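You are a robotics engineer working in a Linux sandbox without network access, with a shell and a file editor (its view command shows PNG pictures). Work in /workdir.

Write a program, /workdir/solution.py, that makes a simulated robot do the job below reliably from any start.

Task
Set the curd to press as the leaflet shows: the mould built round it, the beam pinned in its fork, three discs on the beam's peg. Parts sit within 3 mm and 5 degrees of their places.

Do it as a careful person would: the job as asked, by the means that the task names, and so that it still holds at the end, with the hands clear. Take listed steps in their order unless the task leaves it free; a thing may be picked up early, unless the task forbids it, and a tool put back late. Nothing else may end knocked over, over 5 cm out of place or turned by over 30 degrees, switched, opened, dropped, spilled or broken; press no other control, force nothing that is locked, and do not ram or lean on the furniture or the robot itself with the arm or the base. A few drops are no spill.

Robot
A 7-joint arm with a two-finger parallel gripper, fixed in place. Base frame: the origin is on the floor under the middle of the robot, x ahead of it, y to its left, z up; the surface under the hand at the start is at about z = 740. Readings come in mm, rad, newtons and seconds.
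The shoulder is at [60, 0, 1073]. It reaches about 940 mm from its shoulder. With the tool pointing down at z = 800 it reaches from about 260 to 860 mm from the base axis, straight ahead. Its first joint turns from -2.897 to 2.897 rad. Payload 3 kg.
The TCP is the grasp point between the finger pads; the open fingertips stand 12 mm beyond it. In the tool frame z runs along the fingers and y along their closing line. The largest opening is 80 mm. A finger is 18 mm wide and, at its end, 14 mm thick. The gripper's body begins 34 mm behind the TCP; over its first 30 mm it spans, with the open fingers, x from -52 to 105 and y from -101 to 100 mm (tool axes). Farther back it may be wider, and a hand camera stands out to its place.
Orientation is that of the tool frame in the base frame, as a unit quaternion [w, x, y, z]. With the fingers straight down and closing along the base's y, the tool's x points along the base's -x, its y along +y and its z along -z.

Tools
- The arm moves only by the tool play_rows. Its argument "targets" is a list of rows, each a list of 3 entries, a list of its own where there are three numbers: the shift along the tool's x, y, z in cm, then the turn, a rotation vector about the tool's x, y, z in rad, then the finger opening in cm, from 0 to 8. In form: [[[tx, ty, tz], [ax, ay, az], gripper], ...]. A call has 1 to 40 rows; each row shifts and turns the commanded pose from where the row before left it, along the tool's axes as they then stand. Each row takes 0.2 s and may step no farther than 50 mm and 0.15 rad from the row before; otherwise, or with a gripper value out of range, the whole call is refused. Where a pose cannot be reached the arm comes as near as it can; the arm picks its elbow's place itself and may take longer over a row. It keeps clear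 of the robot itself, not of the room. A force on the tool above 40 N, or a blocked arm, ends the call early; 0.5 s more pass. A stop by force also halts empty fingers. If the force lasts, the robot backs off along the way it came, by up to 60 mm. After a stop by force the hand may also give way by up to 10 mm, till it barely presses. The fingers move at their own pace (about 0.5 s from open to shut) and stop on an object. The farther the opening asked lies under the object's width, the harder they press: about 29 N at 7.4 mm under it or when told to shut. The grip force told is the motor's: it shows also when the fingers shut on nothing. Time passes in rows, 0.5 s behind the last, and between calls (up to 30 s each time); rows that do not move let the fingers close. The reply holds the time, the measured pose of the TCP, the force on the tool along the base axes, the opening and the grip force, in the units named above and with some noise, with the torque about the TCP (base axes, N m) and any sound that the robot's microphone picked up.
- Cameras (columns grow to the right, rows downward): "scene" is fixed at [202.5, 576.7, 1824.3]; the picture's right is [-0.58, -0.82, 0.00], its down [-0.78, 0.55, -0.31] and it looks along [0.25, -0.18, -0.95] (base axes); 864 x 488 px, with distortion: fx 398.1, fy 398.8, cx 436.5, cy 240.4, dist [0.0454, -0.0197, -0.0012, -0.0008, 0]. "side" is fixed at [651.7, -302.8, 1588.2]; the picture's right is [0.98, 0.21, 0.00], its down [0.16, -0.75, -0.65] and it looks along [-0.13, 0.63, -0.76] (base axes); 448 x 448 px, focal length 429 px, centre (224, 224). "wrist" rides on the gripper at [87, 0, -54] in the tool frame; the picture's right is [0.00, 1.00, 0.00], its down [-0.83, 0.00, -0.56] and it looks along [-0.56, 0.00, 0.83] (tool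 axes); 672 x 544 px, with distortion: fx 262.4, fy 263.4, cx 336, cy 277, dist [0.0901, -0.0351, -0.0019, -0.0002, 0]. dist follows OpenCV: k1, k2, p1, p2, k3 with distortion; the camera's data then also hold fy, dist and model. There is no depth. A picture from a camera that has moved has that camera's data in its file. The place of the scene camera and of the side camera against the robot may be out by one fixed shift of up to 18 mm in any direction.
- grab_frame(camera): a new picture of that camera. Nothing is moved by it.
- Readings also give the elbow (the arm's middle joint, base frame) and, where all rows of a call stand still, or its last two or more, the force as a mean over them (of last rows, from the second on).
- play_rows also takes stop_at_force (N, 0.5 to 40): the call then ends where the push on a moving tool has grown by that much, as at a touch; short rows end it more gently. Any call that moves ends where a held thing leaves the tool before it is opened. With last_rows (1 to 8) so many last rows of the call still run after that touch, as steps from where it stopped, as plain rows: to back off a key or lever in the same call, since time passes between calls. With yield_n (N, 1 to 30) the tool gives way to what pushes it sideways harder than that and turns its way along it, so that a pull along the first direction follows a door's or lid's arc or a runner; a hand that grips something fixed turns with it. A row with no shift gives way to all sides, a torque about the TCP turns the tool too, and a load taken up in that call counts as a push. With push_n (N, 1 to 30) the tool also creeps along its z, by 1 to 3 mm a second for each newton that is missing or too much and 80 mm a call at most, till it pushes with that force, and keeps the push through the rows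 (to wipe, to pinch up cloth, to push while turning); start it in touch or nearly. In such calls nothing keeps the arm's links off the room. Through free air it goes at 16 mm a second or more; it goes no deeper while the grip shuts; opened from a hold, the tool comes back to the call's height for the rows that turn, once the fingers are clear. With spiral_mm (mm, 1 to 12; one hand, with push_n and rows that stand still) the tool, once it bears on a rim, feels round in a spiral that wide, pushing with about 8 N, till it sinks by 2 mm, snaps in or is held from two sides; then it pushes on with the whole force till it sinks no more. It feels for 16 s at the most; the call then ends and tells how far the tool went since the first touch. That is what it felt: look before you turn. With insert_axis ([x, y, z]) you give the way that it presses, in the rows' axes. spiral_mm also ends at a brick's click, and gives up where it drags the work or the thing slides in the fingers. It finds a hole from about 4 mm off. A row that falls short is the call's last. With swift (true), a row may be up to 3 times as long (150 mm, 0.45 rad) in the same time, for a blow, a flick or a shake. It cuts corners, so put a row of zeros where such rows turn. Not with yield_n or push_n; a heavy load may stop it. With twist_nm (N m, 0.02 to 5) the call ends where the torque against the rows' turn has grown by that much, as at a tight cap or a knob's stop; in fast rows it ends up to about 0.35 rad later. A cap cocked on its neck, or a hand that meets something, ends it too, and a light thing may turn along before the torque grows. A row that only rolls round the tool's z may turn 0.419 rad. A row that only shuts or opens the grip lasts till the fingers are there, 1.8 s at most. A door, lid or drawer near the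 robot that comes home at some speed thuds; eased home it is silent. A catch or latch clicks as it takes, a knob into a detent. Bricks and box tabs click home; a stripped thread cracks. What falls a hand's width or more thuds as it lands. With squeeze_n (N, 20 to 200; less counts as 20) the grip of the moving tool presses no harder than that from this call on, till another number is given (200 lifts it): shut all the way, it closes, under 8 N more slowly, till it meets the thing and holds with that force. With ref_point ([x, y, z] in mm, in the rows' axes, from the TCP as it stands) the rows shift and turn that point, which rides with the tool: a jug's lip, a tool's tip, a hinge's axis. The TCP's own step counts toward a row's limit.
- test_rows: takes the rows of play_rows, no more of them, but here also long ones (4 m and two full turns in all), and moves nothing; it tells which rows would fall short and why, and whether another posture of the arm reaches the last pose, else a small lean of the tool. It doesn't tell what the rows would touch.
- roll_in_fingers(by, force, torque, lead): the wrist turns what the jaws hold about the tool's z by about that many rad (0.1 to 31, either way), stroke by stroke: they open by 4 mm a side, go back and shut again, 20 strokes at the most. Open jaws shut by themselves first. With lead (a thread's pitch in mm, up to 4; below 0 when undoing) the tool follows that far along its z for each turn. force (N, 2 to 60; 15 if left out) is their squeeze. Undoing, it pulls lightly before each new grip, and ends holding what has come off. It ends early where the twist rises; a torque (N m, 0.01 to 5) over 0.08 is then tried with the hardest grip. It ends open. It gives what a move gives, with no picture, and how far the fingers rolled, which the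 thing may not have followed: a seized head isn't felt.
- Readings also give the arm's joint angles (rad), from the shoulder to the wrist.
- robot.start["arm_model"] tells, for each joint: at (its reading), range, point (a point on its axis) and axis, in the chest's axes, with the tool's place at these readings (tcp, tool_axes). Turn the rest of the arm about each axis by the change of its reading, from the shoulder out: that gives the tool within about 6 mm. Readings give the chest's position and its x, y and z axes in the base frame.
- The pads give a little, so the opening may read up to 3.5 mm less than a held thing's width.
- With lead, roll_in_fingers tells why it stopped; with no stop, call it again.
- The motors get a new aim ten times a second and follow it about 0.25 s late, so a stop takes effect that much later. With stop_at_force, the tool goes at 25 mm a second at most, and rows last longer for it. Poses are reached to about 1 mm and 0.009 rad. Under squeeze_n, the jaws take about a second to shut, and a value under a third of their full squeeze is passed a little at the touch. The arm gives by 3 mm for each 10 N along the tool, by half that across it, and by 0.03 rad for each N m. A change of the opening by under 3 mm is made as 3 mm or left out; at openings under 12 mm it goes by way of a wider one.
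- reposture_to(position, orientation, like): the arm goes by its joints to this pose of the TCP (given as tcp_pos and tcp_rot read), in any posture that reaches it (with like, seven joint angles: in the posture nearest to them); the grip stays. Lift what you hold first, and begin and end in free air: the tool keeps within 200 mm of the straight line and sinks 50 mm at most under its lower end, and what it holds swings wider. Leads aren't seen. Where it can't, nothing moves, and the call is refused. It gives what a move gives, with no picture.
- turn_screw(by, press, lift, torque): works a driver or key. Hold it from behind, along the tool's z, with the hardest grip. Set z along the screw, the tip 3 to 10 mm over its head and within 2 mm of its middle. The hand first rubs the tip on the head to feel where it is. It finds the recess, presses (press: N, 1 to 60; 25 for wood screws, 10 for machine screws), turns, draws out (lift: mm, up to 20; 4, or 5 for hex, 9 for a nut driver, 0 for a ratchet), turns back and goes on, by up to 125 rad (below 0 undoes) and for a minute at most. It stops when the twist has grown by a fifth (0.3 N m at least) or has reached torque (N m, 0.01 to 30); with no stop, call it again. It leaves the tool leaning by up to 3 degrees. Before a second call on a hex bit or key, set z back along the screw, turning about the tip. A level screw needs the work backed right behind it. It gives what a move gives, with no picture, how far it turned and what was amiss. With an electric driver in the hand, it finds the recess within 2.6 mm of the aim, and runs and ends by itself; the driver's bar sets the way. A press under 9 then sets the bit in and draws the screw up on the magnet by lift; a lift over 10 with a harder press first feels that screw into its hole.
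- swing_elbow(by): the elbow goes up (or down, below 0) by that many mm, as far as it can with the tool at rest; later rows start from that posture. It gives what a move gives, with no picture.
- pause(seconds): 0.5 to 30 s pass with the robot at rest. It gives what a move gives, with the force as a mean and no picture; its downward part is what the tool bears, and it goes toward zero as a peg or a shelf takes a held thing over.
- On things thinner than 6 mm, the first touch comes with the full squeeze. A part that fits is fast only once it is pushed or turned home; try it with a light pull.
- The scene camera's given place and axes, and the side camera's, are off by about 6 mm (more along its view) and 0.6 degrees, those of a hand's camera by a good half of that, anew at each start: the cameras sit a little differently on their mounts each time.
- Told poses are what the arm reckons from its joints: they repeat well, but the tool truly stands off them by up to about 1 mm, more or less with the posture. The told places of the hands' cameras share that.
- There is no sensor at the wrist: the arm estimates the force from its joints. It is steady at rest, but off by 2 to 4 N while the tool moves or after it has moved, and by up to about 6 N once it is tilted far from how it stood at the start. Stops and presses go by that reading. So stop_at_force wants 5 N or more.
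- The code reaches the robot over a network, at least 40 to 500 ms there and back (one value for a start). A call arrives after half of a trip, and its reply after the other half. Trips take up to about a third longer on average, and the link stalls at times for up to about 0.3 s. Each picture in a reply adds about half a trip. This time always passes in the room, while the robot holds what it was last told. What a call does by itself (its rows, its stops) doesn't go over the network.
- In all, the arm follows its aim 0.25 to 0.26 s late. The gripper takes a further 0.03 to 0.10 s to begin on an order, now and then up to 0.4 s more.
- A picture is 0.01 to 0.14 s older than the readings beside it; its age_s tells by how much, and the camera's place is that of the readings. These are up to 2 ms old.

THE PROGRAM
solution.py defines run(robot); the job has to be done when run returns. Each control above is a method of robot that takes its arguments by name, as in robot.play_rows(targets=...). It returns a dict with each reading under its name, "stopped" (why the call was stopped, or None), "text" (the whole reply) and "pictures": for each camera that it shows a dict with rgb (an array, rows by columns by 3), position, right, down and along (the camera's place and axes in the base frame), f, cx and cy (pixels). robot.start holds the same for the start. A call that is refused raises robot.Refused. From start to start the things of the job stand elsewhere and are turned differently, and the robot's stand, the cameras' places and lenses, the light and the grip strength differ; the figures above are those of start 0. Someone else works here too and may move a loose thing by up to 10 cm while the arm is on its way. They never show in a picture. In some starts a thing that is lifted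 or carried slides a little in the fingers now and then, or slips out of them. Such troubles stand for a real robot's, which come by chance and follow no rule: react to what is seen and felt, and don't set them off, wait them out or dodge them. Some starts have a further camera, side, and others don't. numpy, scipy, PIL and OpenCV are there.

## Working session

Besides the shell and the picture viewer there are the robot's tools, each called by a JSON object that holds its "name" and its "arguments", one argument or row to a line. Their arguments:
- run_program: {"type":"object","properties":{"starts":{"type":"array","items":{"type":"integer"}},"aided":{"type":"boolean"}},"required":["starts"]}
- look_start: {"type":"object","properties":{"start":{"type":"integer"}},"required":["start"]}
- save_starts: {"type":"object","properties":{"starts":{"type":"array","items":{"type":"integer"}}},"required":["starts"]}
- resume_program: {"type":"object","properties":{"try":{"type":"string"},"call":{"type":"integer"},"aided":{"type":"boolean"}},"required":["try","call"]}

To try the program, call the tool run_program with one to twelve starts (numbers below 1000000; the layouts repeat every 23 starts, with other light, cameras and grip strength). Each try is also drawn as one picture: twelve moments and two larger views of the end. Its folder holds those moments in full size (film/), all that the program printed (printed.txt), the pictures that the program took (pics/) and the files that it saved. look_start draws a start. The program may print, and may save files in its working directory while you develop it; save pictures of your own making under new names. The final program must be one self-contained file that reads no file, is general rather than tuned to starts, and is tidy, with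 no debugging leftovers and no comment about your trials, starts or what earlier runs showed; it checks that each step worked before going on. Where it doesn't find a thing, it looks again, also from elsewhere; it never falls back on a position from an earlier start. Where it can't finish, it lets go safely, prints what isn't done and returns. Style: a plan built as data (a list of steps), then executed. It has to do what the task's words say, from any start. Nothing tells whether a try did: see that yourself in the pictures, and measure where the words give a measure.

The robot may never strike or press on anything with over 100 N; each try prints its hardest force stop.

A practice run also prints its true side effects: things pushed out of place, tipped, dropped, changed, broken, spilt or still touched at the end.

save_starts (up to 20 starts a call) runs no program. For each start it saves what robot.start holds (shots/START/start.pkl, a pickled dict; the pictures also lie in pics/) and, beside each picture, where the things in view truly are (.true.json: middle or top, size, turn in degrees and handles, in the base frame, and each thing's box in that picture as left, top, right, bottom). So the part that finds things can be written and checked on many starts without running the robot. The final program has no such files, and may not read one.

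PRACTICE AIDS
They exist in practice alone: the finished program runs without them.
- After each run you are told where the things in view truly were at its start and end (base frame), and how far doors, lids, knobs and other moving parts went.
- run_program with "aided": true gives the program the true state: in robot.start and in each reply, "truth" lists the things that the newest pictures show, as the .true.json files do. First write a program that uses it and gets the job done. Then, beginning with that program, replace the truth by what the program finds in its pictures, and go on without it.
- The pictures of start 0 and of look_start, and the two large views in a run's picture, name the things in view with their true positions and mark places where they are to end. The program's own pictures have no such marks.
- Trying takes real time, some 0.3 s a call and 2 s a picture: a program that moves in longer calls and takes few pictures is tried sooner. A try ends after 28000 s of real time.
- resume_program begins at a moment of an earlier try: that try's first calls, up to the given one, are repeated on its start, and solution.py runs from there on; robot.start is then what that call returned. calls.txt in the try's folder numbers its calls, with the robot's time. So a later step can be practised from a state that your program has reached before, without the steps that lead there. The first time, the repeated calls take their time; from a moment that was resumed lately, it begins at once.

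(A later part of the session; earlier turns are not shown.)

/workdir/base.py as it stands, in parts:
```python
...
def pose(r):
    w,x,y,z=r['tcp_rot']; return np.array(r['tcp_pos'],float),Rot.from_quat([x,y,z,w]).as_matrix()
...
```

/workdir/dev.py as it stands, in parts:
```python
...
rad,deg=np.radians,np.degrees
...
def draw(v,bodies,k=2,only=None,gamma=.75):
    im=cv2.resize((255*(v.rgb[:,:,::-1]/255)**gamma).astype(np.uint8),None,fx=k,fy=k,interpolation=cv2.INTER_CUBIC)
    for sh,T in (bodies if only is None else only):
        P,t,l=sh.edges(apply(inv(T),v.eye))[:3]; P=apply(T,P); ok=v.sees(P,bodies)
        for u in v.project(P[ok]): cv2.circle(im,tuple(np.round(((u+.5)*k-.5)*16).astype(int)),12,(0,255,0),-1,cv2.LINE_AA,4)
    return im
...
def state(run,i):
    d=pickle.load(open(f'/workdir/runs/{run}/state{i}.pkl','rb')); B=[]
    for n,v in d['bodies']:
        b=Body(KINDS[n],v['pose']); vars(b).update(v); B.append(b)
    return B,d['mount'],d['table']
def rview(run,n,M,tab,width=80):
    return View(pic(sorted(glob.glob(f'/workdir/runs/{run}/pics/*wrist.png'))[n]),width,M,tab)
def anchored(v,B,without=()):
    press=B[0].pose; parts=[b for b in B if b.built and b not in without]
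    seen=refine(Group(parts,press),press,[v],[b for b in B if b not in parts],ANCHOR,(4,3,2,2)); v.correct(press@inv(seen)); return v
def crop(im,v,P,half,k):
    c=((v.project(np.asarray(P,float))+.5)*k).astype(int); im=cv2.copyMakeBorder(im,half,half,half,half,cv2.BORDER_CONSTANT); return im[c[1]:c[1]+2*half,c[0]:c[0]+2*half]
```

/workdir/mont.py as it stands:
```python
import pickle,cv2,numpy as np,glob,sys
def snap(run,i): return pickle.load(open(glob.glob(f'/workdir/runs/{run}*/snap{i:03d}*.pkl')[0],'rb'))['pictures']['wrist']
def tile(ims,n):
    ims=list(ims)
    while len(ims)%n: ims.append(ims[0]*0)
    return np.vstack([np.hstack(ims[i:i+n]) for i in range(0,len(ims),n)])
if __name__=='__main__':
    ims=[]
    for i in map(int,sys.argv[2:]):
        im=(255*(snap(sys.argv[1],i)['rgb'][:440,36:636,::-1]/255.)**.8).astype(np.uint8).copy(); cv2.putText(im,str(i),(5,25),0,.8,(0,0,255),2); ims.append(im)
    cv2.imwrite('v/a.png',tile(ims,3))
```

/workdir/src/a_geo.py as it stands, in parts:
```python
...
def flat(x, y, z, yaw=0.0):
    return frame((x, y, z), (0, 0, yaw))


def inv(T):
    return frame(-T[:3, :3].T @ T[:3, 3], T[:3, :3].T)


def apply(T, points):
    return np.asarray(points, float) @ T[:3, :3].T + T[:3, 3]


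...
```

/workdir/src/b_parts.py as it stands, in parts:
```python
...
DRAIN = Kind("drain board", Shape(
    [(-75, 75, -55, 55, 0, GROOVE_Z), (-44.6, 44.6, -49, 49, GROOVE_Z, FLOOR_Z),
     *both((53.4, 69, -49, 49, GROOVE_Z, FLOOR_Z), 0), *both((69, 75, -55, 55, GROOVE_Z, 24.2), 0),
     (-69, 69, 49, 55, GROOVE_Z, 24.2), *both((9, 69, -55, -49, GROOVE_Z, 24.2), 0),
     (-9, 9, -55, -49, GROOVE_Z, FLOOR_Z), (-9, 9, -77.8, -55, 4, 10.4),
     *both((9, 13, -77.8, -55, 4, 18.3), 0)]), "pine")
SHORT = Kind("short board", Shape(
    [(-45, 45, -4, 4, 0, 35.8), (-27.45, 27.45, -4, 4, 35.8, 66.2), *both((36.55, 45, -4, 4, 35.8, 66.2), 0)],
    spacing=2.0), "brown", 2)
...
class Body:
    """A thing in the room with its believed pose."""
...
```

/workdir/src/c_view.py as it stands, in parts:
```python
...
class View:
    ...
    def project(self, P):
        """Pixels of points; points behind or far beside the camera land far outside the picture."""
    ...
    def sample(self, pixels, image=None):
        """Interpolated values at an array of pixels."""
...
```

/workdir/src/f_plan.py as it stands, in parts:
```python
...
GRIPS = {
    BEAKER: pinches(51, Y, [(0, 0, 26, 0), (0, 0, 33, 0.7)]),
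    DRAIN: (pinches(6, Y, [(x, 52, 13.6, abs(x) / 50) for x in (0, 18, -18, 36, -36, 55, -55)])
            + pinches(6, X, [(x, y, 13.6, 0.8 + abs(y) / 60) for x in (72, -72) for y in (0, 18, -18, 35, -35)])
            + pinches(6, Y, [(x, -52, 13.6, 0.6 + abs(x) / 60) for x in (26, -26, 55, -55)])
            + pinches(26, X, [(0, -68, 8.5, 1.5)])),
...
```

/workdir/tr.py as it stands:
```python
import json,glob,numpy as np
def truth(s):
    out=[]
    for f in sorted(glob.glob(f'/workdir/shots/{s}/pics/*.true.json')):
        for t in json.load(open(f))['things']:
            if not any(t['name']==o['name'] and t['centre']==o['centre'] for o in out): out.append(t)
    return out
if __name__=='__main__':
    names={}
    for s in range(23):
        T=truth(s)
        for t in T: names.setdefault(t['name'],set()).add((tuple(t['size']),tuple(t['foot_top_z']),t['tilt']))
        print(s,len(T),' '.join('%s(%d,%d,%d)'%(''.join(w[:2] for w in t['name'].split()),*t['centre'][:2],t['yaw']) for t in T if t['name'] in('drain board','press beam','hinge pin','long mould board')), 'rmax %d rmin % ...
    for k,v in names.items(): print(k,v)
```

{"name": "run_program", "arguments": {
  "starts": [9,13,14,15,4,12,19,20],
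  "aided": true
}}

```text
start 9: the program ran to its end; ended at 310 s after 134 calls; force stops 0; side effects: none; picture: runs/015_start9/film.png
truly, at the start (base frame, mm): whey beaker middle [656.0, 344.0, 762.0], turned 115.0 degrees; drain board middle [481.0, 630.0, 752.0], turned 59.0 degrees; short mould board middle [280.0, 381.0, 779.0], turned 54.0 degrees; short mould board middle [250.0, 404.0, 779.0], turned 54.0 degrees; curd bundle middle [840.0, 165.0, 762.0], turned -21.0 degrees; long mould board middle [219.0, 426.0, 776.0], turned 54.0 degrees; long mould board middle [188.0, 449.0, 776.0], turned 54.0 degrees; pressing board middle [783.0, 64.0, 755.0], turned -55.0 degrees; pressing peg middle [739.0, 264.0, 761.0], turned -39.0 degrees; press beam middle [386.0, 185.0, 774.0], turned -44.0 degrees; hinge pin middle [738.0, -22.0, 762.0], turned -45.0 degrees; iron disc middle [725.0, 144.0, 746.0], turned 135.0 degrees; iron disc middle [597.0, 72.0, 746.0], turned -135.0 degrees; iron disc middle [658.0, -93.0, 746.0], turned -97.0 degrees; board rack middle [234.0, 415.0, 750.0], turned 54.0 degrees
truly, at the end (base frame, mm): whey beaker middle [469.0, 221.0, 768.0], turned 122.0 degrees; drain board middle [526.0, 279.0, 808.0], turned -45.0 degrees; short mould board middle [280.0, 381.0, 779.0], turned 54.0 degrees; short mould board middle [499.0, 321.0, 839.0], turned 44.0 degrees; curd bundle middle [840.0, 165.0, 762.0], turned -21.0 degrees; long mould board middle [219.0, 426.0, 776.0], turned 54.0 degrees; long mould board middle [188.0, 449.0, 776.0], turned 54.0 degrees; pressing board middle [783.0, 64.0, 755.0], turned -55.0 degrees; pressing peg middle [739.0, 264.0, 761.0], turned -39.0 degrees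; press beam middle [386.0, 185.0, 774.0], turned -44.0 degrees; hinge pin middle [738.0, -22.0, 762.0], turned -45.0 degrees; iron disc middle [725.0, 144.0, 746.0], turned 135.0 degrees; iron disc middle [597.0, 72.0, 746.0], turned -135.0 degrees; iron disc middle [658.0, -93.0, 746.0], turned -97.0 degrees; leaflet middle [814.0, 417.0, 873.0], turned -43.0 degrees; board rack middle [234.0, 415.0, 750.0], turned 54.0 degrees
arget, way, gate, stop + 3)
    ~~~~~~~~~~~~~~^^^^^^^^^^^^^^^^^^^^^^^^^^^^^^^^^^^
  File "solution.py", line 1393, in g
    r = f(self, *a, **k)
  File "solution.py", line 1316, in pass_gate
    raise Trouble(f"the {step.kind.name} does not go in")
<run_path>.Trouble: the short board does not go in

start 13: the program ran to its end; ended at 208 s after 92 calls; force stops 0; side effects: none; picture: runs/015_start13/film.png
truly, at the start (base frame, mm): whey beaker middle [547.0, 462.0, 762.0], turned -28.0 degrees; drain board middle [355.0, 685.0, 752.0], turned -38.0 degrees; short mould board middle [230.0, 560.0, 779.0], turned 78.0 degrees; short mould board middle [193.0, 568.0, 779.0], turned 78.0 degrees; curd bundle middle [587.0, 224.0, 762.0], turned -63.0 degrees; long mould board middle [156.0, 576.0, 776.0], turned 78.0 degrees; long mould board middle [119.0, 584.0, 776.0], turned 78.0 degrees; pressing board middle [820.0, 120.0, 755.0], turned -79.0 degrees; pressing peg middle [495.0, 190.0, 761.0], turned -57.0 degrees; press beam middle [293.0, 278.0, 774.0], turned -43.0 degrees; hinge pin middle [688.0, 85.0, 762.0], turned -38.0 degrees; iron disc middle [686.0, 327.0, 746.0], turned 95.0 degrees; iron disc middle [744.0, -42.0, 746.0], turned -157.0 degrees; iron disc middle [613.0, -17.0, 746.0], turned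 76.0 degrees; pin rest middle [663.0, 102.0, 752.0], turned -38.0 degrees
truly, at the end (base frame, mm): whey beaker middle [398.0, 291.0, 768.0], turned -25.0 degrees; drain board middle [408.0, 617.0, 752.0], turned -37.0 degrees; short mould board middle [230.0, 560.0, 779.0], turned 78.0 degrees; short mould board middle [193.0, 568.0, 779.0], turned 78.0 degrees; curd bundle middle [587.0, 224.0, 762.0], turned -63.0 degrees; long mould board middle [156.0, 576.0, 776.0], turned 78.0 degrees; long mould board middle [119.0, 584.0, 776.0], turned 78.0 degrees; pressing board middle [820.0, 120.0, 755.0], turned -79.0 degrees; pressing peg middle [495.0, 190.0, 761.0], turned -57.0 degrees; press beam middle [293.0, 278.0, 774.0], turned -43.0 degrees; hinge pin middle [688.0, 85.0, 762.0], turned -38.0 degrees; iron disc middle [686.0, 327.0, 746.0], turned 95.0 degrees; iron disc middle [744.0, -42.0, 746.0], turned -157.0 degrees; iron disc middle [613.0, -17.0, 746.0], turned 76.0 degrees; board rack middle [175.0, 572.0, 750.0], turned 78.0 degrees
 move):
       ~~~~~~~~~^^^^^^^^^^^^^^^^^^
  File "solution.py", line 1393, in g
    r = f(self, *a, **k)
  File "solution.py", line 1274, in take
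    raise Trouble(f"the fingers touched something beside the {body.kind.name}")
<run_path>.Trouble: the fingers touched something beside the drain board

start 14: the program ran to its end; ended at 428 s after 199 calls; force stops 0; side effects: none; picture: runs/015_start14/film.png
truly, at the start (base frame, mm): whey beaker middle [681.0, 313.0, 762.0], turned 73.0 degrees; drain board middle [419.0, 729.0, 752.0], turned 154.0 degrees; short mould board middle [298.0, 546.0, 779.0], turned 56.0 degrees; short mould board middle [266.0, 567.0, 779.0], turned 56.0 degrees; curd bundle middle [702.0, 417.0, 762.0], turned 152.0 degrees; long mould board middle [235.0, 588.0, 776.0], turned 56.0 degrees; long mould board middle [203.0, 609.0, 776.0], turned 56.0 degrees; pressing board middle [665.0, 43.0, 755.0], turned 137.0 degrees; pressing peg middle [651.0, 567.0, 761.0], turned 105.0 degrees; press beam middle [390.0, 318.0, 774.0], turned -49.0 degrees; hinge pin middle [786.0, 175.0, 762.0], turned -73.0 degrees; iron disc middle [582.0, 256.0, 746.0], turned 19.0 degrees; iron disc middle [525.0, 150.0, 746.0], turned -32.0 degrees; iron disc middle [816.0, 71.0, 746.0], turned 77.0 degrees
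truly, at the end (base frame, mm): whey beaker middle [468.0, 363.0, 768.0], turned 116.0 degrees; drain board middle [526.0, 421.0, 808.0], turned -45.0 degrees; short mould board middle [569.0, 395.0, 835.0], turned 45.0 degrees; short mould board middle [500.0, 464.0, 835.0], turned 45.0 degrees; curd bundle middle [534.0, 432.0, 831.0], turned 135.0 degrees; long mould board middle [233.0, 589.0, 776.0], turned 56.0 degrees; long mould board middle [202.0, 610.0, 776.0], turned 56.0 degrees; pressing board middle [665.0, 43.0, 755.0], turned 137.0 degrees; pressing peg middle [651.0, 567.0, 761.0], turned 105.0 degrees; press beam middle [390.0, 318.0, 774.0], turned -49.0 degrees; hinge pin middle [786.0, 175.0, 762.0], turned -73.0 degrees; iron disc middle [582.0, 256.0, 746.0], turned 19.0 degrees; iron disc middle [525.0, 150.0, 746.0], turned -32.0 degrees; iron disc middle [816.0, 71.0, 746.0], turned 77.0 degrees; board rack middle [248.0, 579.0, 750.0], turned 56.0 degrees; leaflet middle [848.0, 633.0, 873.0], turned -48.0 degrees
step, target, way, gate, stop + 3)
    ~~~~~~~~~~~~~~^^^^^^^^^^^^^^^^^^^^^^^^^^^^^^^^^^^
  File "solution.py", line 1393, in g
    r = f(self, *a, **k)
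  File "solution.py", line 1316, in pass_gate
    raise Trouble(f"the {step.kind.name} does not go in")
<run_path>.Trouble: the curd does not go in

start 15: the program ran to its end; ended at 483 s after 246 calls; force stops 0; side effects: none; picture: runs/015_start15/film.png
truly, at the start (base frame, mm): whey beaker middle [630.0, 240.0, 762.0], turned 79.0 degrees; drain board middle [688.0, 426.0, 752.0], turned 148.0 degrees; short mould board middle [363.0, 506.0, 779.0], turned -14.0 degrees; short mould board middle [372.0, 543.0, 779.0], turned -14.0 degrees; curd bundle middle [525.0, -83.0, 762.0], turned -159.0 degrees; long mould board middle [382.0, 580.0, 776.0], turned -14.0 degrees; long mould board middle [391.0, 617.0, 776.0], turned -14.0 degrees; pressing board middle [456.0, -222.0, 755.0], turned -56.0 degrees; pressing peg middle [590.0, 75.0, 761.0], turned 134.0 degrees; press beam middle [306.0, 238.0, 774.0], turned -93.0 degrees; hinge pin middle [419.0, -125.0, 762.0], turned -92.0 degrees; iron disc middle [312.0, 5.0, 746.0], turned -104.0 degrees; iron disc middle [518.0, 70.0, 746.0], turned -103.0 degrees; iron disc middle [329.0, -176.0, 746.0], turned 62.0 degrees; board rack middle [377.0, 562.0, 750.0], turned -14.0 degrees
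truly, at the end (base frame, mm): whey beaker middle [388.0, 226.0, 768.0], turned 79.0 degrees; drain board middle [468.0, 226.0, 808.0], turned -90.0 degrees; short mould board middle [479.0, 177.0, 835.0], turned 0.0 degrees; short mould board middle [479.0, 275.0, 835.0], turned 0.0 degrees; curd bundle middle [480.0, 225.0, 831.0], turned -89.0 degrees; long mould board middle [511.0, 227.0, 839.0], turned 91.0 degrees; long mould board middle [391.0, 618.0, 776.0], turned -14.0 degrees; pressing board middle [456.0, -222.0, 755.0], turned -56.0 degrees; pressing peg middle [590.0, 75.0, 761.0], turned 134.0 degrees; press beam middle [306.0, 238.0, 774.0], turned -93.0 degrees; hinge pin middle [419.0, -125.0, 762.0], turned -92.0 degrees; iron disc middle [312.0, 5.0, 746.0], turned -104.0 degrees; iron disc middle [518.0, 70.0, 746.0], turned -103.0 degrees; iron disc middle [329.0, -176.0, 746.0], turned 62.0 degrees; leaflet middle [831.0, 86.0, 873.0], turned -80.0 degrees; pin rest middle [419.0, -95.0, 752.0], turned -92.0 degrees
target, way, gate, stop + 3)
    ~~~~~~~~~~~~~~^^^^^^^^^^^^^^^^^^^^^^^^^^^^^^^^^^^
  File "solution.py", line 1393, in g
    r = f(self, *a, **k)
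  File "solution.py", line 1316, in pass_gate
    raise Trouble(f"the {step.kind.name} does not go in")
<run_path>.Trouble: the long board does not go in

start 4: the program ran to its end; ended at 479 s after 202 calls; force stops 0; side effects: none; picture: runs/015_start4/film.png
truly, at the start (base frame, mm): whey beaker middle [493.0, 314.0, 762.0], turned 50.0 degrees; drain board middle [247.0, 779.0, 752.0], turned 56.0 degrees; short mould board middle [150.0, 609.0, 779.0], turned 49.0 degrees; short mould board middle [121.0, 634.0, 779.0], turned 49.0 degrees; curd bundle middle [674.0, 418.0, 762.0], turned -105.0 degrees; long mould board middle [92.0, 659.0, 776.0], turned 49.0 degrees; long mould board middle [63.0, 684.0, 776.0], turned 49.0 degrees; pressing board middle [524.0, 138.0, 755.0], turned -153.0 degrees; pressing peg middle [606.0, 111.0, 761.0], turned -30.0 degrees; press beam middle [246.0, 370.0, 774.0], turned -45.0 degrees; hinge pin middle [593.0, 231.0, 762.0], turned -61.0 degrees; iron disc middle [706.0, 294.0, 746.0], turned 147.0 degrees; iron disc middle [577.0, 499.0, 746.0], turned -35.0 degrees; iron disc middle [550.0, 391.0, 746.0], turned -38.0 degrees; pin rest middle [577.0, 256.0, 752.0], turned -61.0 degrees
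truly, at the end (base frame, mm): whey beaker middle [327.0, 432.0, 768.0], turned 67.0 degrees; drain board middle [384.0, 490.0, 808.0], turned -45.0 degrees; short mould board middle [426.0, 463.0, 839.0], turned 45.0 degrees; short mould board middle [357.0, 532.0, 839.0], turned 45.0 degrees; curd bundle middle [384.0, 488.0, 831.0], turned -45.0 degrees; long mould board middle [92.0, 658.0, 776.0], turned 50.0 degrees; long mould board middle [63.0, 683.0, 776.0], turned 50.0 degrees; pressing board middle [524.0, 138.0, 755.0], turned -153.0 degrees; pressing peg middle [606.0, 111.0, 761.0], turned -30.0 degrees; press beam middle [246.0, 370.0, 774.0], turned -45.0 degrees; hinge pin middle [593.0, 231.0, 762.0], turned -61.0 degrees; iron disc middle [706.0, 294.0, 746.0], turned 147.0 degrees; iron disc middle [577.0, 499.0, 746.0], turned -35.0 degrees; iron disc middle [550.0, 391.0, 746.0], turned -38.0 degrees; leaflet middle [620.0, 754.0, 873.0], turned -36.0 degrees; pin rest middle [577.0, 256.0, 752.0], turned -61.0 degrees
step, target, way, gate, stop + 3)
    ~~~~~~~~~~~~~~^^^^^^^^^^^^^^^^^^^^^^^^^^^^^^^^^^^
  File "solution.py", line 1393, in g
    r = f(self, *a, **k)
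  File "solution.py", line 1316, in pass_gate
    raise Trouble(f"the {step.kind.name} does not go in")
<run_path>.Trouble: the curd does not go in

start 12: the program ran to its end; ended at 291 s after 137 calls; force stops 0; side effects: none; picture: runs/015_start12/film.png
truly, at the start (base frame, mm): whey beaker middle [487.0, 557.0, 762.0], turned 179.0 degrees; drain board middle [245.0, 775.0, 752.0], turned 30.0 degrees; short mould board middle [108.0, 650.0, 779.0], turned 48.0 degrees; short mould board middle [80.0, 675.0, 779.0], turned 48.0 degrees; curd bundle middle [497.0, 358.0, 762.0], turned 80.0 degrees; long mould board middle [52.0, 701.0, 776.0], turned 48.0 degrees; long mould board middle [23.0, 726.0, 776.0], turned 48.0 degrees; pressing board middle [791.0, 361.0, 755.0], turned 2.0 degrees; pressing peg middle [563.0, 480.0, 761.0], turned 69.0 degrees; press beam middle [228.0, 430.0, 774.0], turned -46.0 degrees; hinge pin middle [618.0, 259.0, 762.0], turned -41.0 degrees; iron disc middle [421.0, 260.0, 746.0], turned -73.0 degrees; iron disc middle [673.0, 85.0, 746.0], turned -101.0 degrees; iron disc middle [561.0, 141.0, 746.0], turned -49.0 degrees; pin rest middle [594.0, 278.0, 752.0], turned -41.0 degrees
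truly, at the end (base frame, mm): whey beaker middle [327.0, 434.0, 768.0], turned -168.0 degrees; drain board middle [385.0, 490.0, 808.0], turned -45.0 degrees; short mould board middle [359.0, 534.0, 839.0], turned 45.0 degrees; short mould board middle [80.0, 675.0, 779.0], turned 48.0 degrees; curd bundle middle [497.0, 358.0, 762.0], turned 80.0 degrees; long mould board middle [52.0, 701.0, 776.0], turned 48.0 degrees; long mould board middle [23.0, 726.0, 776.0], turned 48.0 degrees; pressing board middle [791.0, 361.0, 755.0], turned 2.0 degrees; pressing peg middle [563.0, 480.0, 761.0], turned 69.0 degrees; press beam middle [228.0, 430.0, 774.0], turned -46.0 degrees; hinge pin middle [618.0, 259.0, 762.0], turned -41.0 degrees; iron disc middle [421.0, 260.0, 746.0], turned -73.0 degrees; iron disc middle [673.0, 85.0, 746.0], turned -101.0 degrees; iron disc middle [561.0, 141.0, 746.0], turned -49.0 degrees; leaflet middle [646.0, 759.0, 873.0], turned -50.0 degrees; board rack middle [66.0, 688.0, 750.0], turned 48.0 degrees
arget, way, gate, stop + 3)
    ~~~~~~~~~~~~~~^^^^^^^^^^^^^^^^^^^^^^^^^^^^^^^^^^^
  File "solution.py", line 1393, in g
    r = f(self, *a, **k)
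  File "solution.py", line 1316, in pass_gate
    raise Trouble(f"the {step.kind.name} does not go in")
<run_path>.Trouble: the short board does not go in

start 19: the program ran to its end; ended at 692 s after 317 calls; force stops 0; side effects: none; picture: runs/015_start19/film.png
truly, at the start (base frame, mm): whey beaker middle [691.0, 211.0, 762.0], turned -98.0 degrees; drain board middle [704.0, 504.0, 752.0], turned -15.0 degrees; short mould board middle [479.0, 481.0, 779.0], turned 1.0 degrees; short mould board middle [478.0, 519.0, 779.0], turned 1.0 degrees; curd bundle middle [676.0, 31.0, 762.0], turned 88.0 degrees; long mould board middle [478.0, 557.0, 776.0], turned 1.0 degrees; long mould board middle [478.0, 595.0, 776.0], turned 1.0 degrees; pressing board middle [638.0, -146.0, 755.0], turned 139.0 degrees; pressing peg middle [383.0, -248.0, 761.0], turned 34.0 degrees; press beam middle [359.0, 168.0, 774.0], turned -91.0 degrees; hinge pin middle [514.0, -142.0, 762.0], turned -102.0 degrees; iron disc middle [432.0, 17.0, 746.0], turned 102.0 degrees; iron disc middle [471.0, -287.0, 746.0], turned 78.0 degrees; iron disc middle [381.0, -85.0, 746.0], turned 146.0 degrees; pin rest middle [519.0, -112.0, 752.0], turned -102.0 degrees
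truly, at the end (base frame, mm): whey beaker middle [438.0, 175.0, 768.0], turned -99.0 degrees; drain board middle [518.0, 176.0, 808.0], turned -90.0 degrees; short mould board middle [529.0, 226.0, 836.0], turned 0.0 degrees; short mould board middle [530.0, 127.0, 835.0], turned 0.0 degrees; curd bundle middle [530.0, 175.0, 831.0], turned -89.0 degrees; long mould board middle [562.0, 177.0, 839.0], turned 90.0 degrees; long mould board middle [497.0, 176.0, 839.0], turned 90.0 degrees; pressing board middle [525.0, 178.0, 876.0], turned 90.0 degrees; pressing peg middle [383.0, -248.0, 761.0], turned 34.0 degrees; press beam middle [359.0, 168.0, 774.0], turned -91.0 degrees; hinge pin middle [514.0, -142.0, 762.0], turned -102.0 degrees; iron disc middle [432.0, 17.0, 746.0], turned 102.0 degrees; iron disc middle [471.0, -287.0, 746.0], turned 78.0 degrees; iron disc middle [381.0, -85.0, 746.0], turned 146.0 degrees; pin rest middle [519.0, -112.0, 752.0], turned -102.0 degrees; leaflet middle [868.0, 56.0, 873.0], turned -93.0 degrees
et, way, gate, stop + 3)
    ~~~~~~~~~~~~~~^^^^^^^^^^^^^^^^^^^^^^^^^^^^^^^^^^^
  File "solution.py", line 1393, in g
    r = f(self, *a, **k)
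  File "solution.py", line 1316, in pass_gate
    raise Trouble(f"the {step.kind.name} does not go in")
<run_path>.Trouble: the pressing board does not go in

start 20: the program ran to its end; ended at 208 s after 93 calls; force stops 0; side effects: none; picture: runs/015_start20/film.png
truly, at the start (base frame, mm): whey beaker middle [570.0, 341.0, 762.0], turned 131.0 degrees; drain board middle [326.0, 786.0, 752.0], turned 43.0 degrees; short mould board middle [175.0, 604.0, 779.0], turned 45.0 degrees; short mould board middle [148.0, 630.0, 779.0], turned 45.0 degrees; curd bundle middle [775.0, 375.0, 762.0], turned -27.0 degrees; long mould board middle [121.0, 657.0, 776.0], turned 45.0 degrees; long mould board middle [94.0, 684.0, 776.0], turned 45.0 degrees; pressing board middle [647.0, 434.0, 755.0], turned -134.0 degrees; pressing peg middle [641.0, 534.0, 761.0], turned 77.0 degrees; press beam middle [276.0, 420.0, 774.0], turned -46.0 degrees; hinge pin middle [648.0, 238.0, 762.0], turned -84.0 degrees; iron disc middle [497.0, 287.0, 746.0], turned -143.0 degrees; iron disc middle [697.0, 94.0, 746.0], turned -150.0 degrees; iron disc middle [584.0, 142.0, 746.0], turned 171.0 degrees
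truly, at the end (base frame, mm): whey beaker middle [398.0, 432.0, 768.0], turned 159.0 degrees; drain board middle [413.0, 816.0, 752.0], turned 43.0 degrees; short mould board middle [175.0, 604.0, 779.0], turned 45.0 degrees; short mould board middle [148.0, 630.0, 779.0], turned 45.0 degrees; curd bundle middle [775.0, 375.0, 762.0], turned -27.0 degrees; long mould board middle [121.0, 657.0, 776.0], turned 45.0 degrees; long mould board middle [94.0, 684.0, 776.0], turned 45.0 degrees; pressing board middle [647.0, 434.0, 755.0], turned -134.0 degrees; pressing peg middle [641.0, 534.0, 761.0], turned 77.0 degrees; press beam middle [276.0, 420.0, 774.0], turned -46.0 degrees; hinge pin middle [648.0, 238.0, 762.0], turned -84.0 degrees; iron disc middle [497.0, 287.0, 746.0], turned -143.0 degrees; iron disc middle [697.0, 94.0, 746.0], turned -150.0 degrees; iron disc middle [584.0, 142.0, 746.0], turned 171.0 degrees; board rack middle [134.0, 644.0, 750.0], turned 45.0 degrees
 body, move = self.choose(step)
                 ~~~~~~~~~~~^^^^^^
  File "solution.py", line 1393, in g
    r = f(self, *a, **k)
  File "solution.py", line 1248, in choose
    raise Trouble(f"there is no way to grip the {step.kind.name}")
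<run_path>.Trouble: there is no way to grip the drain board
```

```bash
cd /workdir && for s in 9 12; do echo "== $s"; awk '/^STEP 2/,0' runs/015_start$s/log.txt | grep -v '^ >' | awk '/check_hand/{p=1} /<inspect|Traceback/{p=0; print} p||/<choose|<measure/' | cut -c1-420 | head -24; done; echo == 4;  grep -E 'STEP|inspect|pass_gate|check_hand' runs/015_start4/log.txt | grep -v '^ >' | cut -c1-150 | tail -22
```

```text
== 9
 <choose cost 1.5 grip [-32.     0.    61.89] lean 25 open 18.0
 <measure True [249.5 403.6 749.5 yaw -126.2 tilt 0.2]
 <measure True [249.6 404.1 748.2 yaw -126.3 tilt 0.2]
 check_hand 0.91 change (-1.5 -0.0 -0.1 | 0.1 -1.3 -0.1) skew@tool (0.7 0.3 0.6 | -0.0 -0.1 -0.0)
   #121 t287 play 2  -> [521.7 345.1 888.8] F[ 0.2  1.2 -0.2] w8.1 g44 
   #122 picture 30
    TRUTH short mould board [499.0, 322.0, 859.0] 45.0 1
 check_hand 0.86 change (-0.4 -0.0 -0.1 | 0.0 -0.4 -0.0) skew@tool (0.4 0.2 0.4 | 0.0 -0.1 -0.0)
   #123 t290 play 5 {'stop_at_force': 6.0} -> [522.6 344.4 884. ] F[-1.1  1.2 -0.5] w8.1 g44 
   #124 t293 play 11 {'stop_at_force': 6.0} -> [522.3 345.8 874.1] F[ 0.1  1.  -0.3] w8.1 g44 
 <pass_gate gate 19.0 stop 10.0 left (-0.4 0.3 10.3 | 0.1 0.2 -0.0)
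   #125 t294 play 2 {'stop_at_force': 6.0} -> [522.2 345.6 873.4] F[-0.4  1.1  2.9] w8.1 g44 
   #126 t296 play 12 {'stop_at_force': 6.0} -> [522.3 345.6 873.4] F[0.4 1.5 0.3] w8.1 g44 {'stopped': "stopped in row 3: F changed by as much as was asked; cp now lies on the row's line, as far along as the tool got", 'stopped in row 3': "F changed by as much as was asked; cp now lies on the row's line, as far along as the tool got"}
   #127 t299 play 3 {'push_n': 8, 'spiral_mm': 3, 'insert_axis': [-0.45, -0.01, 0.89]} -> [523.1 345.2 866.9] F[-0.2  1.6  1.1] w8.1 g44 {'stopped': 'stopped in row 3: it sank and bears again, or is held from two sides; cp is now the measured one', 'the tool went since the first touch': [0.6, -0.5, -6.6], 'stopped in row 3': 'it sank and bears again, or is held from two sides; cp is now the measured one'}
   #128 t301 play 6 {'stop_at_force': 6.0} -> [523.2 345.5 866.9] F[-0.3  1.3  0.9] w8.1 g43 {'stopped': "stopped in row 5: F changed by as much as was asked; cp now lies on the row's line, as far along as the tool got", 'stopped in row 5': "F changed by as much as was asked; cp now lies on the row's line, as far along as the tool got"}
Traceback (most recent call last):
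== 12
 <choose cost 1.6 grip [-32.     0.    61.89] lean 25 open 18.0
 <measure True [109.3 650.6 745.9 yaw -131.7 tilt 0.1]
 <measure True [109.2 650.5 746.0 yaw -131.7 tilt 0.1]
 check_hand 0.84 change (1.1 -0.1 0.8 | 0.1 1.3 0.1) skew@tool (0.2 0.1 -0.1 | -0.0 0.0 -0.0)
   #124 t256 play 2  -> [381.3 556.2 890.1] F[ 1.8  1.6 -0.3] w7.9 g39 
   #125 picture 30
    TRUTH short mould board [359.0, 534.0, 860.0] 45.0 1
 check_hand 0.81 change (0.5 -0.0 -0.1 | 0.0 0.4 -0.0) skew@tool (0.3 0.0 -0.2 | 0.0 0.1 -0.0)
   #126 t259 play 5 {'stop_at_force': 6.0} -> [380.2 556.9 886. ] F[ 0.9 -1.8  1.5] w7.9 g39 
   #127 t262 play 11 {'stop_at_force': 6.0} -> [381.6 556.5 875.4] F[ 1.4 -0.5  1.1] w7.9 g39 
 <pass_gate gate 19.0 stop 10.0 left (-0.1 -0.5 9.8 | 0.1 -0.2 -0.2)
   #128 t263 play 2 {'stop_at_force': 6.0} -> [381.8 556.7 874.5] F[ 0.5 -0.6  1.1] w7.9 g39 
   #129 t265 play 11 {'stop_at_force': 6.0} -> [382.5 557.7 871.3] F[ 1.1 -2.2  2. ] w7.9 g39 {'stopped': "stopped in row 6: F changed by as much as was asked; cp now lies on the row's line, as far along as the tool got", 'stopped in row 6': "F changed by as much as was asked; cp now lies on the row's line, as far along as the tool got"}
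   #130 t282 play 3 {'push_n': 8, 'spiral_mm': 3, 'insert_axis': [-0.4, 0.0, 0.92]} -> [385.  556.5 870.5] F[-0.2  4.   6.5] w7.9 g40 {'the tool went since the first touch': [2.7, -1.3, -0.6]}
   #131 t284 play 7 {'stop_at_force': 6.0} -> [384.1 555.4 870.8] F[-0.3  1.1  2.1] w7.9 g39 {'stopped': "stopped in row 4: F changed by as much as was asked; cp now lies on the row's line, as far along as the tool got", 'stopped in row 4': "F changed by as much as was asked; cp now lies on the row's line, as far along as the tool got"}
Traceback (most recent call last):
== 4
STEP 1 drain board onto the plinth after call 72
 check_hand 0.92 change (-0.4 0.2 0.1 | 0.4 -0.2 0.1) skew@tool (0.4 -0.0 -0.0 | 0.1 0.1 0.0)
 check_hand 0.93 change (0.0 -0.0 -0.0 | 0.0 0.0 -0.0) skew@tool (-0.2 0.4 -0.2 | -0.0 -0.0 0.1)
 <pass_gate gate 6.5 stop -2.0 left (-0.8 0.1 -0.1 | -0.0 -0.1 0.3)
 <inspect score 0.96 off (0.1 0.3 -0.0 | -0.2 0.1 -0.1) inB [0.1 0.3 56.0 yaw -0.1 tilt 0.2]
STEP 2 short board into the groove by the post after call 101
 check_hand 0.87 change (0.5 0.1 0.2 | 0.1 0.9 -0.1) skew@tool (0.7 0.2 -0.4 | 0.0 0.2 0.0)
 check_hand 0.82 change (-0.0 -0.0 0.0 | 0.0 0.0 -0.0) skew@tool (0.7 0.1 -0.4 | -0.0 0.2 0.0)
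 <pass_gate gate 19.0 stop 10.0 left (0.3 0.8 10.3 | 0.1 -0.2 0.2)
 <pass_gate gate 7.0 stop -2.0 left (-0.7 1.5 -0.9 | -0.9 0.9 -0.4)
 <inspect score 0.83 off (4.3 0.0 3.4 | 0.4 -4.1 -0.4) inB [-48.8 -3.9 64.9 yaw -90.5 tilt 4.1]
STEP 3 short board into the other groove after call 135
 check_hand 0.85 change (-0.8 0.3 0.8 | -0.0 -0.4 -0.0) skew@tool (0.6 -0.7 -0.4 | 0.2 0.2 -0.1)
 check_hand 0.81 change (-0.2 0.0 0.1 | -0.1 -0.2 -0.1) skew@tool (0.5 -1.0 -0.1 | 0.2 0.2 -0.1)
 <pass_gate gate 19.0 stop 10.0 left (0.1 1.0 9.3 | -0.0 0.1 0.1)
 <pass_gate gate 7.0 stop -2.0 left (-3.1 0.5 2.5 | -1.9 0.7 -0.2)
 <inspect score 0.85 off (-4.4 0.1 3.7 | -0.0 3.9 -0.3) inB [49.0 -4.2 65.2 yaw 89.6 tilt 3.9]
STEP 4 curd between the boards after call 170
 check_hand 0.67 change (-0.7 0.2 -0.3 | 0.1 0.4 -0.1) skew@tool (0.8 -0.4 -0.1 | 0.1 0.3 0.1)
 check_hand 0.69 change (0.9 -0.1 -0.3 | 0.2 0.0 0.2) skew@tool (0.9 -0.3 -0.1 | 0.1 0.2 0.0)
    self.pass_gate(step, target, way, gate, stop + 3)
  File "solution.py", line 1316, in pass_gate
```

```bash
cd /workdir && for s in 13 20; do echo "== $s"; awk '/^STEP 1/,/Traceback/' runs/015_start$s/log.txt | cut -c1-150 | head -30; done
```

```text
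== 13
STEP 1 drain board onto the plinth after call 73
 >choose 
 <choose cost 1.9 grip [  0.   -68.    21.71] lean 8 open 36.0
 >take  drain board 
   #74 t184 play 26  -> [319.2 640.6 845.4] F[-0.7  1.4 -0.6] w80.0 g0 
   #75 t185 play 2  -> [320.6 639.9 847. ] F[-0.3  1.3 -1.3] w80.0 g0 
   #76 t186 play 2  -> [322.2 639.9 847.1] F[-0.3  1.  -1.5] w80.0 g0 
   #77 t187 play 2  -> [321.2 640.7 846. ] F[ 0.   1.  -1.4] w80.0 g0 
   #78 picture 21
 >measure drain board 
 <measure True [363.1 694.0 740.2 yaw -37.6 tilt 0.1]
   #79 t190 play 3  -> [321.3 640.7 846. ] F[ 0.   0.9 -1.5] w46.1 g0 
   #80 t192 play 4  -> [321.1 640.4 787.2] F[ 0.3 -0.1 -0.2] w46.1 g0 
   #81 picture 22
    TRUTH drain board [406.0, 618.0, 752.0] -38.0 0
 >measure drain board 
 <measure True [363.1 694.0 740.2 yaw -37.6 tilt 0.1]
   #82 t195 play 3  -> [321.2 640.4 786.3] F[0.  0.3 0. ] w36.0 g0 
   #83 t196 play 2  -> [321.7 640.  780.6] F[-0.1  0.4  0.9] w36.0 g0 
   #84 t198 play 2  -> [321.6 639.9 780.7] F[-0.1 -0.4  0.2] w36.0 g0 
   #85 t199 play 2  -> [322.2 641.  781. ] F[-0.2 -1.2 -0.7] w36.0 g0 
   #86 t201 play 7 {'stop_at_force': 6.0} -> [322.  641.  776.7] F[-0.1 -0.4 -0.2] w36.0 g0 {'stopped': "stopped in row 4: F changed by as much as was
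Traceback (most recent call last):
== 20
STEP 1 drain board onto the plinth after call 71
 >choose 
 <choose cost 5.4 grip [-18.    52.    28.49] lean 25 open 16.0
 >take  drain board 
   #72 t165 play 31  -> [269.7 820.5 848.5] F[1.  0.5 0.5] w79.9 g0 
   #73 t166 play 2  -> [268.5 818.6 850.3] F[ 0.3 -0.4 -0.2] w79.9 g0 
   #74 t167 play 2  -> [268.6 818.5 848.9] F[ 1.  -0.9 -0.4] w79.9 g0 
   #75 picture 21
 >measure drain board 
 <measure True [317.2 793.5 740.5 yaw 42.9 tilt 0.0]
   #76 t171 play 3  -> [268.5 818.5 849.1] F[ 1.  -1.1 -0.4] w25.8 g0 
   #77 t172 play 5  -> [267.9 819.4 788.9] F[1.6 1.6 0.9] w25.8 g0 
   #78 picture 22
    TRUTH drain board [413.0, 816.0, 752.0] 43.0 0
 >measure drain board 
 <measure False [317.2 793.5 740.5 yaw 42.9 tilt 0.0]
   #79 t175 play 3  -> [267.8 819.3 788.7] F[1.5 1.  0. ] w79.9 g0 
   #80 t184 play 40  -> [220.4 494.  978.6] F[ 0.6 -1.2  1.2] w79.9 g0 
   #81 t188 play 15  -> [303.2 718.4 978.6] F[0.8 0.9 0.8] w79.9 g0 
   #82 t189 play 2  -> [302.8 719.3 980.7] F[0.3 1.  0.1] w79.9 g0 
   #83 picture 23
   #84 t194 play 19  -> [197.9 781.2 954.8] F[ 1.3 -0.2  0.3] w79.9 g0 
   #85 t195 play 2  -> [198.9 779.3 954.9] F[ 0.2 -0.8  2. ] w79.9 g0 
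   #86 picture 24
 >choose 
Traceback (most recent call last):
```

```bash
cd /workdir && cat > /tmp/a.py <<'E'
from dev import *
ims=[]
for run,ns in (('015_start4',(25,26)),('015_start9',(25,26))):
  B,M,tab=state(run,2)
  D=[b for b in B if b.kind is DRAIN][0]
  for n in ns:
    v=rview(run,n,M,tab,80); c=apply(D.pose,(0,0,12))
    # ortho view at floor level
    g=np.stack(np.meshgrid(np.arange(-80,80,.25),np.arange(66,-66,-.25)),-1); P=apply(D.pose,np.dstack([g,np.full(g.shape[:2],12.4)]).reshape(-1,3))
    v=anchored(v,B); im=v.sample(v.project(P)).reshape(g.shape[0],g.shape[1],3); im=(255*(im[:,:,::-1]/im.max())**.6).astype(np.uint8).copy()
    for x in (-53.4,-44.6,44.6,53.4):
        for y in (-49,-45,45,49): cv2.circle(im,(int((x+80)*4),int((66-y)*4)),1,(0,255,0),-1)
    print(apply(inv(D.pose),v.eye))
    ims.append(im)
cv2.imwrite('v/a.png',np.vstack([np.hstack(ims[:2]),np.hstack(ims[2:])]))
E
rm v/a.png; ./py /tmp/a.py
```

```text
[ 59.31927374  52.15399474 157.58341773]
[ 76.533214    -1.98149144 161.83863672]
[-127.45449152   52.65953018  127.22566768]
[ 67.6374092  -33.6142996  154.14432224]
```

View /workdir/v/a.png

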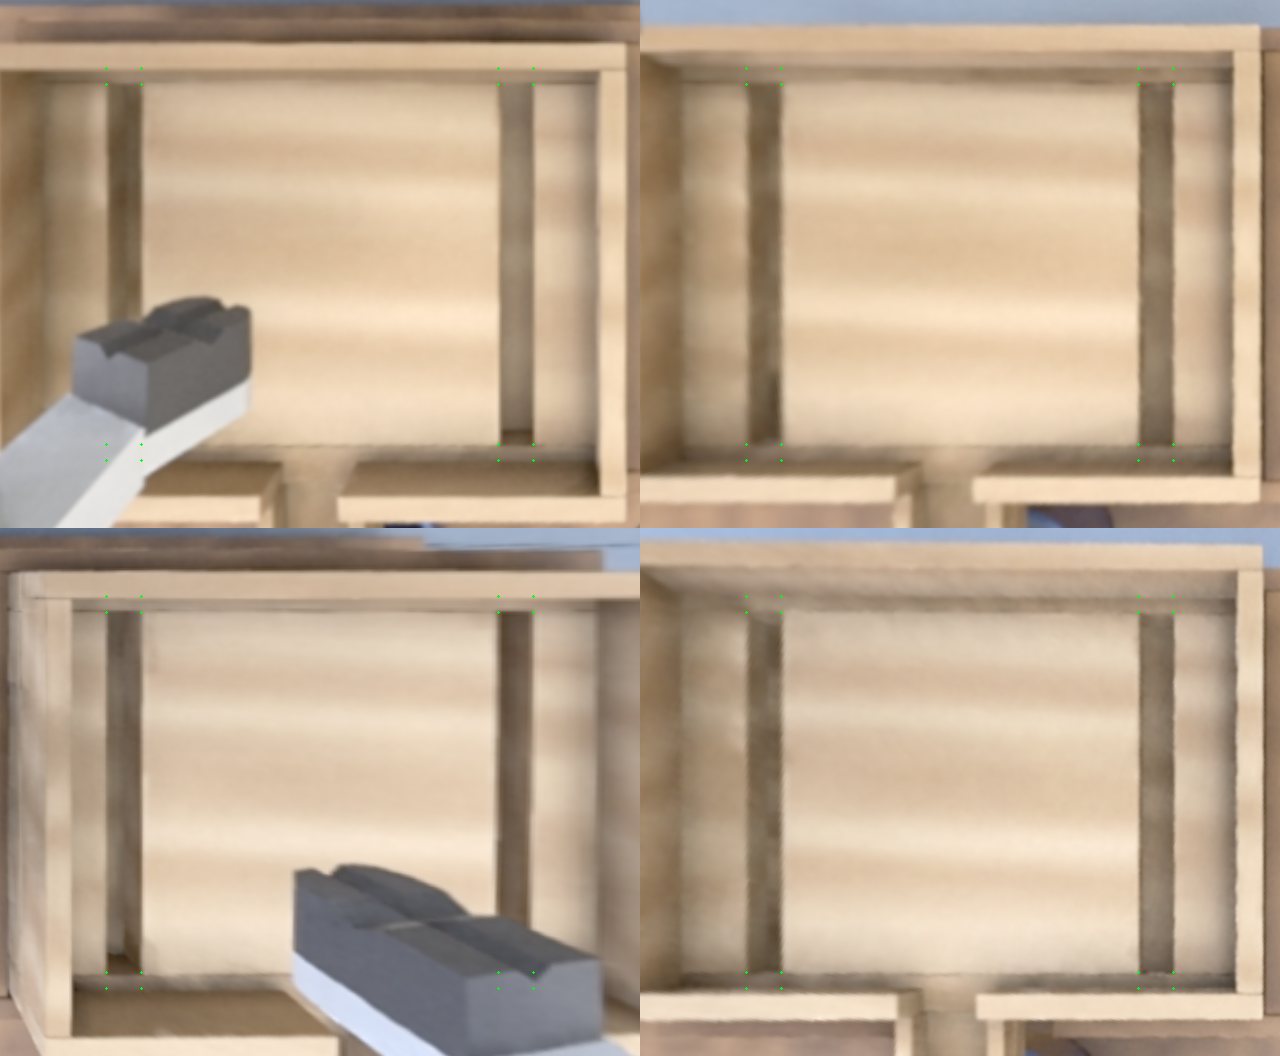

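```bash
cd /workdir && cat > /tmp/a.py <<'E'
from dev import *
run='015_start9'
B,M,tab=state(run,2)
S=min([b for b in B if b.kind is SHORT],key=lambda b:np.linalg.norm(b.pose[:2,3]-(250,404)))
print(S.pose[:3,3])
S.pose=flat(249.6,404.1,746,rad(-126.3))
ims=[]
for n,w in ((27,80),(28,28)):
    v=rview(run,n,M,tab,w); ims.append(crop(draw(v,B,2,only=[S],gamma=.55),v,S.middle,330,2))
for n in (29,30):
    v=rview(run,n,M,tab,8.1)
    g=min(GRIPS[SHORT],key=lambda g:np.linalg.norm(g.pose[:3,3]-(-32,0,61.89))+abs(deg(np.arctan2(g.pose[2,0],-g.pose[2,2]))-25)+ (0 if (v.tool@inv(g.pose))[0,0]<0 else 50))
    H=Body(SHORT,v.tool@inv(g.pose)); D=[b for b in B if b.kind is DRAIN]
    ims.append(crop(draw(v,B+[H],2,only=[H]+D,gamma=.55),v,H.middle,330,2))
cv2.imwrite('v/a.png',np.vstack([np.hstack(ims[:2]),np.hstack(ims[2:])]))
E
rm v/a.png; ./py /tmp/a.py
```

```text
[250.64830088 405.15825487 749.82333279]
```

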